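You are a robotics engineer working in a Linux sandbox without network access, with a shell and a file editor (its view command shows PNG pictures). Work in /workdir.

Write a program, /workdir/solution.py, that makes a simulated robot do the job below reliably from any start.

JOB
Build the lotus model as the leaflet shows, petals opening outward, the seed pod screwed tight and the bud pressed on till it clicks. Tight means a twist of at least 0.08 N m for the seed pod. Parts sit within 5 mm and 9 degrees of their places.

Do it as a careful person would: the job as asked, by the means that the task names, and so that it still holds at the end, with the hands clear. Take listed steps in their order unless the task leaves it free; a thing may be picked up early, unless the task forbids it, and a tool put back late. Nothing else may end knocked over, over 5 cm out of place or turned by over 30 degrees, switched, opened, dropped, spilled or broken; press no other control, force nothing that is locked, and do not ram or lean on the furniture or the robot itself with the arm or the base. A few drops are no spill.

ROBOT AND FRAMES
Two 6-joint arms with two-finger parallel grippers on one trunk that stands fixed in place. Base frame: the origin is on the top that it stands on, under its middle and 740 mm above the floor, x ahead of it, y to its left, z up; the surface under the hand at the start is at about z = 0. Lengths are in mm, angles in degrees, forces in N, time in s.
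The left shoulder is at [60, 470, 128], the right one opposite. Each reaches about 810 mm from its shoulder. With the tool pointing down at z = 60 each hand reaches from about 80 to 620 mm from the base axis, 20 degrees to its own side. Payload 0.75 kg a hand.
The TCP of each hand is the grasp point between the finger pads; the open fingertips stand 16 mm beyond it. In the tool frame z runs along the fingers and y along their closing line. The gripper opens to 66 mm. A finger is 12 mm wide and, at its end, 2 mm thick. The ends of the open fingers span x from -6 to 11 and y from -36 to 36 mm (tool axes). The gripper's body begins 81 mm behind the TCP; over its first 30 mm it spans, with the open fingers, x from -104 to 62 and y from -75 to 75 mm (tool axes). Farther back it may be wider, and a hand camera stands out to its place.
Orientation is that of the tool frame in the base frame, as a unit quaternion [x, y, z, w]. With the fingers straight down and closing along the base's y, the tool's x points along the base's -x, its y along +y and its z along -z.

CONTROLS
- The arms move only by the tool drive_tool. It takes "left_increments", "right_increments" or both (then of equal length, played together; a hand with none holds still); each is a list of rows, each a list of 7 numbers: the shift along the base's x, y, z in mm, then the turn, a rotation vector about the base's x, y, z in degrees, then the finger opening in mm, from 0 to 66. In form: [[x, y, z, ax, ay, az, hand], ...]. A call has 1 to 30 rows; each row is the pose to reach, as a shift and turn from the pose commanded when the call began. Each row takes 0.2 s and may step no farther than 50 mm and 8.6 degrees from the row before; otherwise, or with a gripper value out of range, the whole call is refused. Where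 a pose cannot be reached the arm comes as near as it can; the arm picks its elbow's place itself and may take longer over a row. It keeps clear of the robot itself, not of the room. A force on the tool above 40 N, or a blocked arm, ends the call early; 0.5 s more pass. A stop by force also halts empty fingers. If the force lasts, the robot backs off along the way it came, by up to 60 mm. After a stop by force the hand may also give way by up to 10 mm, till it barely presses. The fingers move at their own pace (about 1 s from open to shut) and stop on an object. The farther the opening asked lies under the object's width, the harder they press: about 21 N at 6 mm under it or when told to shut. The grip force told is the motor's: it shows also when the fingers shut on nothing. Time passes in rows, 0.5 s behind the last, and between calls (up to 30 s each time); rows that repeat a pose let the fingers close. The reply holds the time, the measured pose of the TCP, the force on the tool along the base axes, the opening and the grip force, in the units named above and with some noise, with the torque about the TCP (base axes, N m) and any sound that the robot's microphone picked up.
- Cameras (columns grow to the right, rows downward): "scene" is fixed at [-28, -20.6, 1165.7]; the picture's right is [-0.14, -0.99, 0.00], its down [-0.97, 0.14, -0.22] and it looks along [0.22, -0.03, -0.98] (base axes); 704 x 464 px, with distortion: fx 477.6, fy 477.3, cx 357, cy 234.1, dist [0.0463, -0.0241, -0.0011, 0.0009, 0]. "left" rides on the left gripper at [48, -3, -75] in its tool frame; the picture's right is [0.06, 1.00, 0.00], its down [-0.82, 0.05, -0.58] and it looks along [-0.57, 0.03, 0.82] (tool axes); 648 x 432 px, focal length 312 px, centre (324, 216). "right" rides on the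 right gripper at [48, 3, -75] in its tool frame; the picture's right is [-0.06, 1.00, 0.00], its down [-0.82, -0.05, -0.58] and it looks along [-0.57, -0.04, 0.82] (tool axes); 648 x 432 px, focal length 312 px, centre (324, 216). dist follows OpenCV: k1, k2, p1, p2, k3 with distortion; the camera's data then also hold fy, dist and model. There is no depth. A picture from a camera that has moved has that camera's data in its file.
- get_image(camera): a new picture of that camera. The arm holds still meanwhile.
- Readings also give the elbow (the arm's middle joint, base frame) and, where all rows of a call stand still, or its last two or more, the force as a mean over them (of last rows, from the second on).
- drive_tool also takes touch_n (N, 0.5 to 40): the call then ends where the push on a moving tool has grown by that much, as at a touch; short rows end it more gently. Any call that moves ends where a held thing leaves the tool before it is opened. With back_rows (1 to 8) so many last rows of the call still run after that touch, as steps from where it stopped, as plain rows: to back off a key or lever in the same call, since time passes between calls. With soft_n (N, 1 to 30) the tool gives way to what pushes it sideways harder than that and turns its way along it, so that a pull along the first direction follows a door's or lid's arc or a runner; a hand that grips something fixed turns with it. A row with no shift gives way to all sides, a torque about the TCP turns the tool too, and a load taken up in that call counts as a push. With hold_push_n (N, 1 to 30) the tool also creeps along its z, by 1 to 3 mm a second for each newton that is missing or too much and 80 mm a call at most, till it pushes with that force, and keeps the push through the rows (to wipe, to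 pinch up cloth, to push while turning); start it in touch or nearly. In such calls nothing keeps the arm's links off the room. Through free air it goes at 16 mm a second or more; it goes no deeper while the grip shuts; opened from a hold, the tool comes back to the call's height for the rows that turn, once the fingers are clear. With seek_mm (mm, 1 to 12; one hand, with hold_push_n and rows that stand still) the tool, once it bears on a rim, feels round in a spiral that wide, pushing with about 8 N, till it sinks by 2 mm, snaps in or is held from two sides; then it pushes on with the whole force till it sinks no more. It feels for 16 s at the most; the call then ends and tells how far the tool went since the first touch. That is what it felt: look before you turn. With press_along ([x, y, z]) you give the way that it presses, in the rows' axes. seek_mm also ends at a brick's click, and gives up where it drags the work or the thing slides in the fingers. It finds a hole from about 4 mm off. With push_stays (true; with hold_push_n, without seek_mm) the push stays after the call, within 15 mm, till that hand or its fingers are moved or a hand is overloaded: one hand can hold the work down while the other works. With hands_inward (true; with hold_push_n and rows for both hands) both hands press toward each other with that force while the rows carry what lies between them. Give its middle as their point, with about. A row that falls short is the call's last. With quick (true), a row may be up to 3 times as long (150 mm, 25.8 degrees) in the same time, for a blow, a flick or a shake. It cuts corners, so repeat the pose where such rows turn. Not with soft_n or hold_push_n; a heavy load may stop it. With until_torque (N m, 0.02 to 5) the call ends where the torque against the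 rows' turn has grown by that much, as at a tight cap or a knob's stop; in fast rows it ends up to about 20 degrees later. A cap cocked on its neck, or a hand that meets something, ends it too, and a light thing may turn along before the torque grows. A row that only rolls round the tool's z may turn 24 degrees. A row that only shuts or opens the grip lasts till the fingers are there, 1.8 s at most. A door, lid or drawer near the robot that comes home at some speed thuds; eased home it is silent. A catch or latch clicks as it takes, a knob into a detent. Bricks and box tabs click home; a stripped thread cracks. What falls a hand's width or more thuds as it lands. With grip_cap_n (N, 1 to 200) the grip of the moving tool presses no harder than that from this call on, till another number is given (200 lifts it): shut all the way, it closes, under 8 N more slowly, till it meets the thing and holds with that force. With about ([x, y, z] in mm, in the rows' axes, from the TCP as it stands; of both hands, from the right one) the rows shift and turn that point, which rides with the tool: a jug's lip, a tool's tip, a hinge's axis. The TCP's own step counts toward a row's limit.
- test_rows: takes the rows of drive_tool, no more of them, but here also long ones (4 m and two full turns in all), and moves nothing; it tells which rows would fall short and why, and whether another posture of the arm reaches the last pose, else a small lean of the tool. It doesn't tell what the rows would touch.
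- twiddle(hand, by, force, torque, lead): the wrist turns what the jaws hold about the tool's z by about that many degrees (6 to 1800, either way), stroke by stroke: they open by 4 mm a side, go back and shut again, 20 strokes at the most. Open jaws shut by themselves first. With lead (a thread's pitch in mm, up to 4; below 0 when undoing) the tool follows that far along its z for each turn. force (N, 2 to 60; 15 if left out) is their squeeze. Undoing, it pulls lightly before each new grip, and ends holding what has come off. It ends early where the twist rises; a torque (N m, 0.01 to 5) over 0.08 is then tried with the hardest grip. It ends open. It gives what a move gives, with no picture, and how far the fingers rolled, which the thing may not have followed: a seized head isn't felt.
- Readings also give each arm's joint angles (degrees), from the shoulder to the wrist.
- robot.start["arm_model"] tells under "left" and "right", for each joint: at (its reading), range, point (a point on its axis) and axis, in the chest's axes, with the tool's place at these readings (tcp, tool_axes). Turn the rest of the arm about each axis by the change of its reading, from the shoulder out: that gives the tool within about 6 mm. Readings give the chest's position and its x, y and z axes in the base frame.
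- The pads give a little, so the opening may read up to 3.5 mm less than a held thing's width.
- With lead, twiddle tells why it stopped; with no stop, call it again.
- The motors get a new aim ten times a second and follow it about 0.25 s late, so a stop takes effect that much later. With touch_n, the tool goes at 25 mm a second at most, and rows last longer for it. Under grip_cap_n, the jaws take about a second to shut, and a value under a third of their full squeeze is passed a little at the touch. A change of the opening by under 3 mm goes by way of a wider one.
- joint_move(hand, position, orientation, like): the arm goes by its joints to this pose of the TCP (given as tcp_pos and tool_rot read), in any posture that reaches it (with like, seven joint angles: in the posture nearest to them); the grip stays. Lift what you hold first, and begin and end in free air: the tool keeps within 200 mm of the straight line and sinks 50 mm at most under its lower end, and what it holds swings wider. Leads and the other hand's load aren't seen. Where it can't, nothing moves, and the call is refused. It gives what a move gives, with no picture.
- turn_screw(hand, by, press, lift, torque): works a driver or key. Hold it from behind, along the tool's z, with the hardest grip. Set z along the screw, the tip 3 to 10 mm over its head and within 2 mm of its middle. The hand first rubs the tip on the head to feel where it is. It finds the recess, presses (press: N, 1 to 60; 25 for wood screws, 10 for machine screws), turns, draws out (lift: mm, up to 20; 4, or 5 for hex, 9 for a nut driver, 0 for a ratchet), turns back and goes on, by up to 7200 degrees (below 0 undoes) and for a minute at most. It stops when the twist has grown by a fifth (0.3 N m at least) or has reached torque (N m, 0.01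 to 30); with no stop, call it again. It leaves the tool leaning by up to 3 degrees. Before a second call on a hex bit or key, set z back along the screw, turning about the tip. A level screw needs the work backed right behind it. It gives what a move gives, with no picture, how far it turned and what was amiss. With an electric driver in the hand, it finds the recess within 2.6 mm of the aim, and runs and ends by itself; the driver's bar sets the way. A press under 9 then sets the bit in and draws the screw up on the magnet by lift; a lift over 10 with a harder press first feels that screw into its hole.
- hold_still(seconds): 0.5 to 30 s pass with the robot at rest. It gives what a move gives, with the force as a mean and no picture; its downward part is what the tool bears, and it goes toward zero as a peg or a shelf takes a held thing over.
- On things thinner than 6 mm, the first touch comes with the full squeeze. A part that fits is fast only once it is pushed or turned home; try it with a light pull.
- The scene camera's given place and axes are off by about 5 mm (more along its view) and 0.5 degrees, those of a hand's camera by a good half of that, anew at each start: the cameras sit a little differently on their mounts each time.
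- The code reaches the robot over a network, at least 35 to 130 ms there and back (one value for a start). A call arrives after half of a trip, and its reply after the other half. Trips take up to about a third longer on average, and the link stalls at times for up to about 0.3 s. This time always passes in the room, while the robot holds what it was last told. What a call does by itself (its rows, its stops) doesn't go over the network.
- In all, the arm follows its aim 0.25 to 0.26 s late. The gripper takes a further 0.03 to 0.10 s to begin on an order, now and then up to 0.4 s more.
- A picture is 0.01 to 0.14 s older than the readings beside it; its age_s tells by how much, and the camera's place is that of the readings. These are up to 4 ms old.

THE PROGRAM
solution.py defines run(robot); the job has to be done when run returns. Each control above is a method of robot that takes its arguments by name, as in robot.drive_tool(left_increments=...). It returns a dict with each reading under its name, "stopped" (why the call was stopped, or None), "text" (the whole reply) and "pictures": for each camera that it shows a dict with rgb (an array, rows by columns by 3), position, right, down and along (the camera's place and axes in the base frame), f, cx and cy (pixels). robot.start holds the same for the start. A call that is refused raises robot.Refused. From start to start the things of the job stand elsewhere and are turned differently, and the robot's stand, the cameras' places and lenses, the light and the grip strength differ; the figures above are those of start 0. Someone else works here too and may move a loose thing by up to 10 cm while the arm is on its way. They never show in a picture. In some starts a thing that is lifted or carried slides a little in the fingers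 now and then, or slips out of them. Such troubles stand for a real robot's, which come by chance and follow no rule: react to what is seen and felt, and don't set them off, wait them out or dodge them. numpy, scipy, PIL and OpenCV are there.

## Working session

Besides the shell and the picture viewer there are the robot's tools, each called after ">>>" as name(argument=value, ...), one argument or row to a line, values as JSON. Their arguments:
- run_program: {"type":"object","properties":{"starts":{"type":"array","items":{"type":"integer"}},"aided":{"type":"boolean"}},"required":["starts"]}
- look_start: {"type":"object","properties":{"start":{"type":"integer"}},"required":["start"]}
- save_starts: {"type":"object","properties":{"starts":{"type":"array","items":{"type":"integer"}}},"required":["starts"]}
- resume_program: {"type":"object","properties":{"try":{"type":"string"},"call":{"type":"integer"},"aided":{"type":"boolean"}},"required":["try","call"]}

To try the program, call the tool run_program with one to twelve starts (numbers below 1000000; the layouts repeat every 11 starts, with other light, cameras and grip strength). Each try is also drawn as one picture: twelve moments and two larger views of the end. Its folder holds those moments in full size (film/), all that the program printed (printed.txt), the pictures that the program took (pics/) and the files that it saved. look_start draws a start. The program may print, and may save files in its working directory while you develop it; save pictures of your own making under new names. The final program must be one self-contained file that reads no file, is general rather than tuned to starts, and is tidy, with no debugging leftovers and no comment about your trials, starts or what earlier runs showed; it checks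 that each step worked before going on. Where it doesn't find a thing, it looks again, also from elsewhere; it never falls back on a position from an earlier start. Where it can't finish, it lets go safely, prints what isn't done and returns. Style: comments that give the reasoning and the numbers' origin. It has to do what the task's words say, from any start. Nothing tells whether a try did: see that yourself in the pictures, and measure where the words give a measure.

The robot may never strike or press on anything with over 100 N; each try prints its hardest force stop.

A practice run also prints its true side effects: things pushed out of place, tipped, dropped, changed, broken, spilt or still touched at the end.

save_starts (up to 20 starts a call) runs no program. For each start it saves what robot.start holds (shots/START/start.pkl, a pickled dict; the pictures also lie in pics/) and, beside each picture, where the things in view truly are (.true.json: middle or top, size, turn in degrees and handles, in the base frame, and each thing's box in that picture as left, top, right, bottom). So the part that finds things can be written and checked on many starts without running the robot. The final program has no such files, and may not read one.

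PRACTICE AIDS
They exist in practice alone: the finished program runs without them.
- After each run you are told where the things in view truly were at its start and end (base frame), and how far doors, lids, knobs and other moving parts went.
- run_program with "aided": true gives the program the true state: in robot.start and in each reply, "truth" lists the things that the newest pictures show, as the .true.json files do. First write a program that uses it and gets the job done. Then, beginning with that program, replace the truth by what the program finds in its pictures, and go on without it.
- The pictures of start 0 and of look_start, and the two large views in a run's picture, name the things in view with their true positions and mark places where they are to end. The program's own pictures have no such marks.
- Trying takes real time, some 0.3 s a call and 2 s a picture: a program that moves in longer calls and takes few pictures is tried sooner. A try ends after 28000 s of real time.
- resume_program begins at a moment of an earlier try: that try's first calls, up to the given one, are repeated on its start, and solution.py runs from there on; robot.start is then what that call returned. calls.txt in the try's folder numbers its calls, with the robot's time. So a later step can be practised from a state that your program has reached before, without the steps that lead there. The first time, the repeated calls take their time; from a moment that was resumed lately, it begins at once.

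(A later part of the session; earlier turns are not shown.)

```bash
cd /workdir && wc -l src/* && ls exp runs
```

```text
    27 src/00_head.py
    84 src/10_geometry.py
   313 src/20_arm.py
   212 src/30_calib.py
   113 src/40_shape.py
   102 src/45_parts.py
   225 src/50_seeing.py
   179 src/55_finding.py
   237 src/60_room.py
    91 src/70_grasps.py
   156 src/75_plan.py
   361 src/80_hands.py
   210 src/90_job.py
  2310 total
exp:
S.py
an1.py
an10.py
an11.py
an12.py
an13.py
an14.py
an15.py
an16.py
an17.py
an2.py
an3.py
an4.py
an5.py
an6.py
an7.py
an8.py
an9.py
c1.py
c2.py
c3.py
calls.py
col.py
d1.py
d2.py
d3.py
design.py
dry.py
e1.py
e10.py
e11.py
e2.py
e3.py
e4.py
e5.py
e6.py
e7.py
e8.py
e9.py
full.py
g0.py
g1.py
g2.py
g3.py
g4.py
h0.py
h1.py
k1.py
k2.py
k3.py
kin.py
lib0.py
m1.py
m10.py
m11.py
m12.py
m13.py
m14.py
m2.py
m3.py
m4.py
m5.py
m6.py
m7.py
m8.py
m9.py
meas.py
mont.py
p0.py
petal.pkl
px.py
sfm.py
sol013.py
sol014.py
t1.py

runs:
002_start5
003_start0
004_start2
004_start6
004_start9
005_start2
005_start6
006_start0
006_start6
006_start9
007_start0
007_start2
007_start6
008_start0
008_start2
008_start6
009_start11
009_start12
009_start13
009_start14
009_start15
009_start16
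009_start17
009_start18
009_start19
009_start20
009_start21
010_start22
010_start27
011_start22
011_start24
011_start27
012_start22
012_start24
013_start22
013_start25
013_start27
014_start23
014_start26
014_start29
014_start30
014_start32
014_start35
014_start36
014_start38
015_start38
```

```bash
cd /workdir && cat src/00_head.py src/10_geometry.py src/20_arm.py
```

```text
"""Builds the lotus model with two soft arms.

Lengths are in mm and angles in degrees.  A pose is a 4x4 matrix in the base frame.
"""
import collections
import contextlib
import functools
import itertools
import math

import cv2
import numpy as np
from scipy import ndimage, sparse
from scipy.sparse.csgraph import dijkstra
from scipy.spatial import cKDTree
from scipy.spatial.distance import cdist
from scipy.spatial.transform import Rotation

cv2.setNumThreads(1)
RAD = math.pi / 180
HANDS = ("left", "right")
X, Y, Z = np.eye(3)


class Failed(Exception):
    """A step did not work; the caller looks again or gives the step up."""


# ---------------------------------------------------------------- geometry

def pose(at=(0, 0, 0), rot=None):
    out = np.eye(4)
    out[:3, 3] = at
    if rot is not None:
        out[:3, :3] = rot
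    return out


def spin(vector):
    """Rotation matrix of a rotation vector in degrees."""
    return cv2.Rodrigues(np.asarray(vector, float) * RAD)[0]


def turn_of(rot):
    """Rotation vector, in degrees, of a rotation matrix."""
    return Rotation.from_matrix(rot).as_rotvec(degrees=True)


def turned(axis, angle):
    return pose(rot=spin(np.asarray(axis) * angle))


def inverse(frame):
    return pose(-frame[:3, :3].T @ frame[:3, 3], frame[:3, :3].T)


def apply(frame, points):
    return np.asarray(points) @ frame[:3, :3].T + frame[:3, 3]


def shifted(frame, by):
    return pose(frame[:3, 3] + by, frame[:3, :3])


def nudged(frame, twist):
    """The frame shifted by twist[:3] and turned about its own origin by twist[3:] (base axes)."""
    return pose(frame[:3, 3] + twist[:3], spin(twist[3:]) @ frame[:3, :3])


def turned_about(frame, point, twist):
    """The frame shifted by twist[:3] and turned about the point by twist[3:]."""
    return nudged(pose(point), twist) @ shifted(frame, -np.asarray(point))


def twist_between(start, end):
    return np.r_[end[:3, 3] - start[:3, 3], turn_of(end[:3, :3] @ start[:3, :3].T)]


def norm(vector):
    return float(np.linalg.norm(vector))


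def unit(vector):
    return vector / np.maximum(np.linalg.norm(vector, axis=-1, keepdims=True), 1e-9)


def wrap(angle, period=360.0):
    return (angle + period / 2) % period - period / 2


def ramp(value, start, end):
    return np.clip((value - start) / (end - start), 0, 1)


def heading(vector):
    return math.degrees(math.atan2(vector[1], vector[0]))


def angle_between(a, b):
    return math.degrees(math.acos(np.clip(unit(a) @ unit(b), -1, 1)))


def flat(angle):
    """Level unit vector with this heading."""
    return np.array([math.cos(angle * RAD), math.sin(angle * RAD), 0.0])


def hand_pose(at, yaw, pitch=0.0, roll=0.0):
    """Tool pose whose camera looks along the heading yaw; pitch 0 has the fingers straight down."""
    return pose(at, spin(Z * yaw) @ spin(Y * (180 - pitch)) @ spin(Z * roll))


# ---------------------------------------------------------------- the arms

# Link sizes, as robot.start["arm_model"] gives them: the upper arm is cranked forward.
CRANK, UPPER, FOREARM, HAND = 59.55, 300.0, 300.0, 199.75
# Joints are counted right-handed here; the left arm reads three of them mirrored.
READ_SIGNS = {"left": np.array([-1, 1, 1, -1, 1, -1]), "right": np.ones(6)}
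READ_SLOTS = [0, 1, 3, 4, 5, 6]
# The arm model's ranges less a margin for sag and offsets.  The elbow is kept from full stretch, where
# the arm sways for long, and the wrist from straight, where its two rolls spin round.
LOWEST = np.array([-170, -98, 24, -165, 15, -165])
HIGHEST = np.array([170, 66, 172, 165, 120, 165])
# Fitted to the readings of some thousand moves, in degrees: each joint's sag per N m of the arm's weight, half the
# width of its friction band (bare, and per N m), and the scatter of a small move.
SAG = np.array([0, 0.135, 0.07, 0.3, 0.27, 0])
FRICTION, LOADED_FRICTION = np.array([0.15, 0.52, 0.38, 0.09, 0.2, 0.19]), np.array([0, 0.066, 0, 0.15, 0, 0])
SCATTER = np.array([0.09, 0.16, 0.12, 0.09, 0.11, 0.11])
ROW_MM, ROW_DEG = 42.0, 7.6       # a row may step 50 mm and 8.6 degrees; friction adds to it


def about_axis(index, angles):
    c, s = np.cos(angles * RAD), np.sin(angles * RAD)
    i, j = (index + 1) % 3, (index + 2) % 3
    out = np.zeros(np.shape(angles) + (3, 3))
    out[..., index, index] = 1
    out[..., i, i] = out[..., j, j] = c
    out[..., j, i], out[..., i, j] = s, -s
    return out


def chain(shoulder, joints):
    """Tool poses, joint axes and points on those axes, for joint angles of shape (..., 6)."""
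    joints = np.asarray(joints, float)
    rot = np.eye(3)
    at = np.broadcast_to(shoulder, joints.shape[:-1] + (3,))
    links = ((2, (0, 0, 0)), (1, (CRANK, 0, UPPER)), (1, (0, 0, FOREARM)),
             (2, (0, 0, 0)), (1, (0, 0, 0)), (2, (0, 0, HAND)))
    axes, points = [], []
    for k, (axis, link) in enumerate(links):
        rot = rot @ about_axis(axis, joints[..., k])
        axes.append(rot[..., axis])
        points.append(at)
        at = at + rot @ np.array(link, float)
    tool = np.zeros(joints.shape[:-1] + (4, 4))
    tool[..., :3, :3], tool[..., :3, 3], tool[..., 3, 3] = rot, at, 1
    return tool, np.stack(axes, -2), np.stack(points, -2)


def unchain(shoulder, tools):
    """Joint angles for tool poses of shape (..., 4, 4), elbow up and wrist bent forward; NaN out of reach."""
    x, y, z = np.moveaxis(tools[..., :3, 3] - HAND * tools[..., :3, 2] - shoulder, -1, 0)
    upper, crank = math.hypot(CRANK, UPPER), math.atan2(CRANK, UPPER)
    bend = (x * x + y * y + z * z - upper ** 2 - FOREARM ** 2) / (2 * upper * FOREARM)
    bend = np.arccos(np.where(abs(bend) < 1, bend, np.nan))
    lean = np.arctan2(np.hypot(x, y), z) - np.arctan2(FOREARM * np.sin(bend), upper + FOREARM * np.cos(bend))
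    swing = np.arctan2(y, x)
    rest = np.swapaxes(about_axis(2, swing / RAD) @ about_axis(1, (lean + bend) / RAD), -1, -2) @ tools[..., :3, :3]
    return np.stack([swing, lean - crank, bend + crank, np.arctan2(rest[..., 1, 2], rest[..., 0, 2]),
                     np.arccos(np.clip(rest[..., 2, 2], -1, 1)), np.arctan2(rest[..., 2, 1], -rest[..., 2, 0])], -1) / RAD


def within_range(joints, give=0.0):
    return np.all((joints > LOWEST - give) & (joints < HIGHEST + give), axis=-1)


def strain(joints):
    """A cost for postures near a joint's limit, infinite beyond it."""
    near = ramp(np.minimum(joints - LOWEST, HIGHEST - joints), np.array([20, 20, 26, 25, 21, 25]), 0)
    return np.where(within_range(joints), (near ** 2) @ [2, 2, 3, 2, 3, 2] + ramp(abs(joints[..., 3]), 80, 170), np.inf)


class Arm:
    """One arm: where it truly is, and how to get it to a place in spite of friction.

    The readings are off by a fixed angle in each joint and a slight tilt of the arm's foot.
    Calibration fills in `offsets`, `foot` and `mount`; all poses in and out are then true ones.
    """

    def __init__(self, link, name):
        self.link, self.name = link, name
        self.side = 1 if name == "left" else -1
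        start = link.robot.start
        self.shoulder = np.add(start["arm_model"][name]["point"][1], start["chest position"]).round()
        self.offsets = np.zeros(6)
        self.foot = np.eye(4)
        self.mount = np.eye(4)             # correction to the camera's given place, in the tool frame
        self.white = None                  # the table's colour to its camera
        self.gap = min(66.0, start[name + "_opening"])
        self.extra_friction = np.zeros(6)  # learnt on the way
        self.read(start)
        self.forget_aim()

    def read(self, reply):
        """The TCP's place is read finer than the joint angles, so the joints are fitted to it."""
        coarse = np.array(reply[self.name + "_joint angles"])[READ_SLOTS] * READ_SIGNS[self.name]
        tool, axes, points = chain(self.shoulder, coarse)
        told = pose(reply[self.name + "_tcp_pos"], Rotation.from_quat(reply[self.name + "_tool_rot"]).as_matrix())
        weight = np.r_[[1 / 0.12] * 3, [1 / 0.06] * 3]
        jacobian = np.c_[np.cross(axes, tool[:3, 3] - points) * RAD, axes].T * weight[:, None]
        self.joints = coarse + np.linalg.solve(jacobian.T @ jacobian + np.eye(6) / 0.04 ** 2,
                                               jacobian.T @ (weight * twist_between(tool, told)))
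        self.opening = reply[self.name + "_opening"]

    @property
    def tool(self):
        return self.tool_at(self.joints)

    def place(self, view=None):
        """The tool's pose, now or when the picture was taken."""
        return view.tools[self] if view else self.tool

    def tool_at(self, joints):
        return self.foot @ chain(self.shoulder, joints + self.offsets)[0]

    def joints_for(self, tools):
        return unchain(self.shoulder, inverse(self.foot) @ tools) - self.offsets

    def weight(self, joints):
        """The torque, in N m, that the weights of upper arm, forearm and hand (13, 12 and 10 N) put on each joint."""
        tool, axes, points = chain(self.shoulder, joints)
        middles = np.array([points[1:3].mean(0), points[[2, 4]].mean(0), apply(tool, (-15, 0, -115))])
        borne = np.array([13, 12, 10]) * (np.arange(6)[:, None] <= [1, 2, 5])
        return np.einsum("jm,jmi,ji->j", borne, np.cross(middles - points[:, None], -Z), axes) / 1000

    def sag(self, joints):
        return SAG * self.weight(joints)

    def friction(self, joints):
        return FRICTION + LOADED_FRICTION * abs(self.weight(joints)) + self.extra_friction

    def pull(self):
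        """How far each motor's aim lies beyond its joint."""
        return self.aim + self.sag(self.joints) - self.joints

    def forget_aim(self):
        """After a stop or a call that moves by itself, the aim is about where the arm is."""
        self.aim, self.doubt = self.joints - self.sag(self.joints), 1.0

    def learn(self, start, aims):
        """Corrects the reckoned aim and the friction by a share of what a free move missed; most of a miss is chance."""
        expected = start
        for aim in aims:
            middle, band = aim + self.sag(aim), self.friction(aim)
            expected = np.clip(expected, middle - band, middle + band)
        miss, pull = self.joints - expected, (middle - expected) / band
        self.aim, self.doubt = self.aim + max(0.22, self.doubt) * miss, 0.6 * self.doubt
        change = np.sign(pull) * (abs(pull) > 0.85) * np.clip(miss, -0.3, 0.3)
        self.extra_friction = np.clip(self.extra_friction - 0.05 * change, -FRICTION / 2, FRICTION)

    def aims_along(self, path, gain=6.0):
        """Aims that lead each joint by its friction band in the direction in which it has to move."""
        band = self.friction(self.joints)
        pull, before, aims = np.clip(self.pull(), -band, band), self.joints, []
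        for joints in path:
            band = self.friction(joints)
            pull = np.clip(pull + gain * (joints - before), -band, band)
            aims.append(joints + pull - self.sag(joints))
            before = joints
        return aims

    def rows(self, aims):
        """drive_tool rows for these aims, with more rows put in where a step is too long."""
        fine, before = [], self.aim
        for aim in aims:
            step = twist_between(*chain(self.shoulder, [before, aim])[0])
            count = max(1, math.ceil(max(norm(step[:3]) / 48, norm(step[3:]) / 8.3)))
            fine += [before + (aim - before) * k / count for k in range(1, count + 1)]
            before = aim
        return fine

    def paced(self, path, speed=1.0, start=None):
        """Resamples a path of joint angles into rows that speed up and slow down gently."""
        path = np.vstack([self.joints if start is None else start, *path])
        dense = np.vstack([np.linspace(a, b, 2 + int(np.abs(b - a).max() / 2))[1:] for a, b in zip(path, path[1:])])
        dense = np.vstack([path[:1], dense])
        tools = chain(self.shoulder, dense)[0]
        turns = Rotation.from_matrix(tools[1:, :3, :3] @ tools[:-1, :3, :3].transpose(0, 2, 1)).magnitude() / RAD
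        steps = np.max([np.linalg.norm(np.diff(tools[:, :3, 3], axis=0), axis=1) / ROW_MM, turns / ROW_DEG,
                        np.abs(np.diff(dense, axis=0)).max(1) / 10], axis=0) / speed
        along = np.r_[0, np.cumsum(steps + 1e-9)]
        count = math.ceil(along[-1] + 1.5)
        pace = np.minimum(np.minimum(np.arange(count) + 1, count - np.arange(count)) * 0.45 - 0.2, 1)
        while pace.sum() < along[-1]:
            pace = np.insert(pace, len(pace) // 2, 1)
        stops = np.cumsum(pace) / pace.sum() * along[-1]
        return list(np.stack([np.interp(stops, along, dense[:, k]) for k in range(6)], 1))

    def line(self, start, end):
        """Joint angles along a straight move of the TCP from the joints `start`; None if out of range."""
        first = self.tool_at(start)
        twist = twist_between(first, end)
        count = 1 + int(max(norm(twist[:3]) / 7, norm(twist[3:]) / 6))
        path = self.joints_for(np.array([nudged(first, twist * k / count) for k in range(1, count + 1)]))
        smooth = abs(np.diff(np.vstack([start, path]), axis=0)).max() < 35
        return list(path) if smooth and within_range(path, give=4).all() else None

    def follow(self, path, speed=1.0, rest=0, **options):
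        aims = self.aims_along(self.paced(path, speed))
        return self.link.drive({self: aims + aims[-1:] * rest}, **options)

    def slide(self, *tools, speed=0.3, **options):
        """Moves the TCP straight from pose to pose."""
        path = [self.joints]
        for tool in tools:
            leg = self.line(path[-1], tool)
            if leg is None:
                raise Failed("the %s arm can't reach that far" % self.name)
            path += leg
        return self.follow(path[1:], speed, **options)

    def lean_on(self, tool):
        """Adds to the aim what is missing to a pose.  Repeated, it presses ever harder on what blocks the way,
        by some 1.4 N for each mm added, and straight on it: whatever drifts aside is brought back."""
        missing = self.joints_for(tool) - self.joints
        if not abs(missing).max() < 8:
            raise Failed("the %s arm is at the end of its range" % self.name)
        return self.link.drive({self: [self.aim + missing * k / 3 for k in (1, 2, 3)]}, free=False)

    def miss(self, goal, point, slack):
        """How far `point` (tool frame) is from its goal, in units of the slack: sideways, up (mm) and turn."""
        weight = 1 / np.repeat(slack, (2, 1, 3))
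        return weight * twist_between(self.tool @ pose(point), goal @ pose(point)), weight

    def trim(self, goal, point, slack, **options):
        """One small move toward a pose.

        Every joint that moves lands a little off, so only the set of joints that promises the
        smallest error is moved, which mostly leaves the stiff-running shoulder alone.
        """
        error, weight = self.miss(goal, point, slack)
        _, axes, points = chain(self.shoulder, self.joints + self.offsets)
        jacobian = np.c_[np.cross(axes, apply(self.tool, point) - points) * RAD, axes].T * weight[:, None]
        noise = ((jacobian * SCATTER) ** 2).sum(0)
        best, least = None, np.inf
        for chosen in np.array(list(itertools.product((False, True), repeat=6)))[1:]:
            part = jacobian[:, chosen]
            step = np.linalg.solve(part.T @ part + 0.05 * np.eye(chosen.sum()), part.T @ error)
            cost = norm(error - part @ step) ** 2 + 0.7 * noise[chosen].sum()
            if cost < least:
                best, least = np.zeros(6), cost
                best[chosen] = step
        if not within_range(self.joints + best, give=5):
            raise Failed("the %s arm is at the end of its range" % self.name)
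        aim = self.aims_along([self.joints + best], gain=12.0)[0]
        return self.link.drive({self: [(self.aim + aim) / 2, aim]}, **options)

    def settle(self, goal, point, slack, tries):
        """Trims the pose till `point` is within the slack; tells how many slacks are left."""
        for attempt in range(tries + 1):
            error = self.miss(goal, point, slack)[0]
            left = max(norm(error[:2]), abs(error[2]), norm(error[3:]))
            if left < 1 or attempt == tries:
                return left
            self.trim(goal, point, slack)

    def relax(self, gap=None, **options):
        """Takes the aim back to where the arm is, so that it neither presses nor creeps on; then moves the fingers."""
        self.link.drive({self: [self.joints - self.sag(self.joints)]}, free=False)
        if gap is not None:
            self.grip(gap, **options)

    def grip(self, gap, **options):
        """Moves only the fingers; such a row lasts till they are there."""
        self.gap = float(np.clip(gap, 0, 66))
        return self.link.drive({self: [self.aim] * 2}, free=False, **options)


class Link:
    """The calls to the robot; keeps both arms' readings and aims up to date."""

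    def __init__(self, robot):
        self.robot, self.heard = robot, ""
        self.arms = [Arm(self, name) for name in HANDS]

    def call(self, control, **arguments):
        try:
            reply = getattr(self.robot, control)(**arguments)
        except self.robot.Refused as refusal:
            raise Failed("a call was refused (%s)" % refusal) from refusal
        self.heard += str(reply.get("heard", ""))
        for arm in self.arms:
            arm.read(reply)
        return reply

    def drive(self, moves, free=True, may_stop=False, **options):
        """Plays aims, given per arm.  `free`: nothing is touched, so the move tells about aim and friction."""
        while any(len(aims) for aims in moves.values()):
            moves = {arm: arm.rows(aims) for arm, aims in moves.items()}
            count = max(len(aims) for aims in moves.values())
            count = math.ceil(count / math.ceil(count / 21))        # 21 rows turn less than half a turn
            played = {arm: (aims + (aims[-1:] or [arm.aim]) * count)[:count] for arm, aims in moves.items()}
            moves = {arm: aims[count:] for arm, aims in moves.items()}
            starts, arguments = {arm: arm.joints for arm in moves}, {}
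            for arm, aims in played.items():
                first, *tools = chain(arm.shoulder, [arm.aim] + aims)[0]
                arguments[arm.name + "_increments"] = [[*twist_between(first, tool).tolist(), arm.gap] for tool in tools]
            reply = self.call("drive_tool", **arguments, **options)
            cut = reply["stopped"] or any("out of reach" in key for key in reply)
            for arm, aims in played.items():
                arm.aim = aims[-1]
                if cut:
                    arm.forget_aim()
                elif free:
                    arm.learn(starts[arm], aims)
            if cut and not may_stop:
                raise Failed("a move was cut short (%s)" % (reply["stopped"] or "out of reach"))
            if cut:
                break
        return reply

    def look(self, arm):
        return View(arm, self.robot.get_image(camera=arm.name)["pictures"][arm.name])
```

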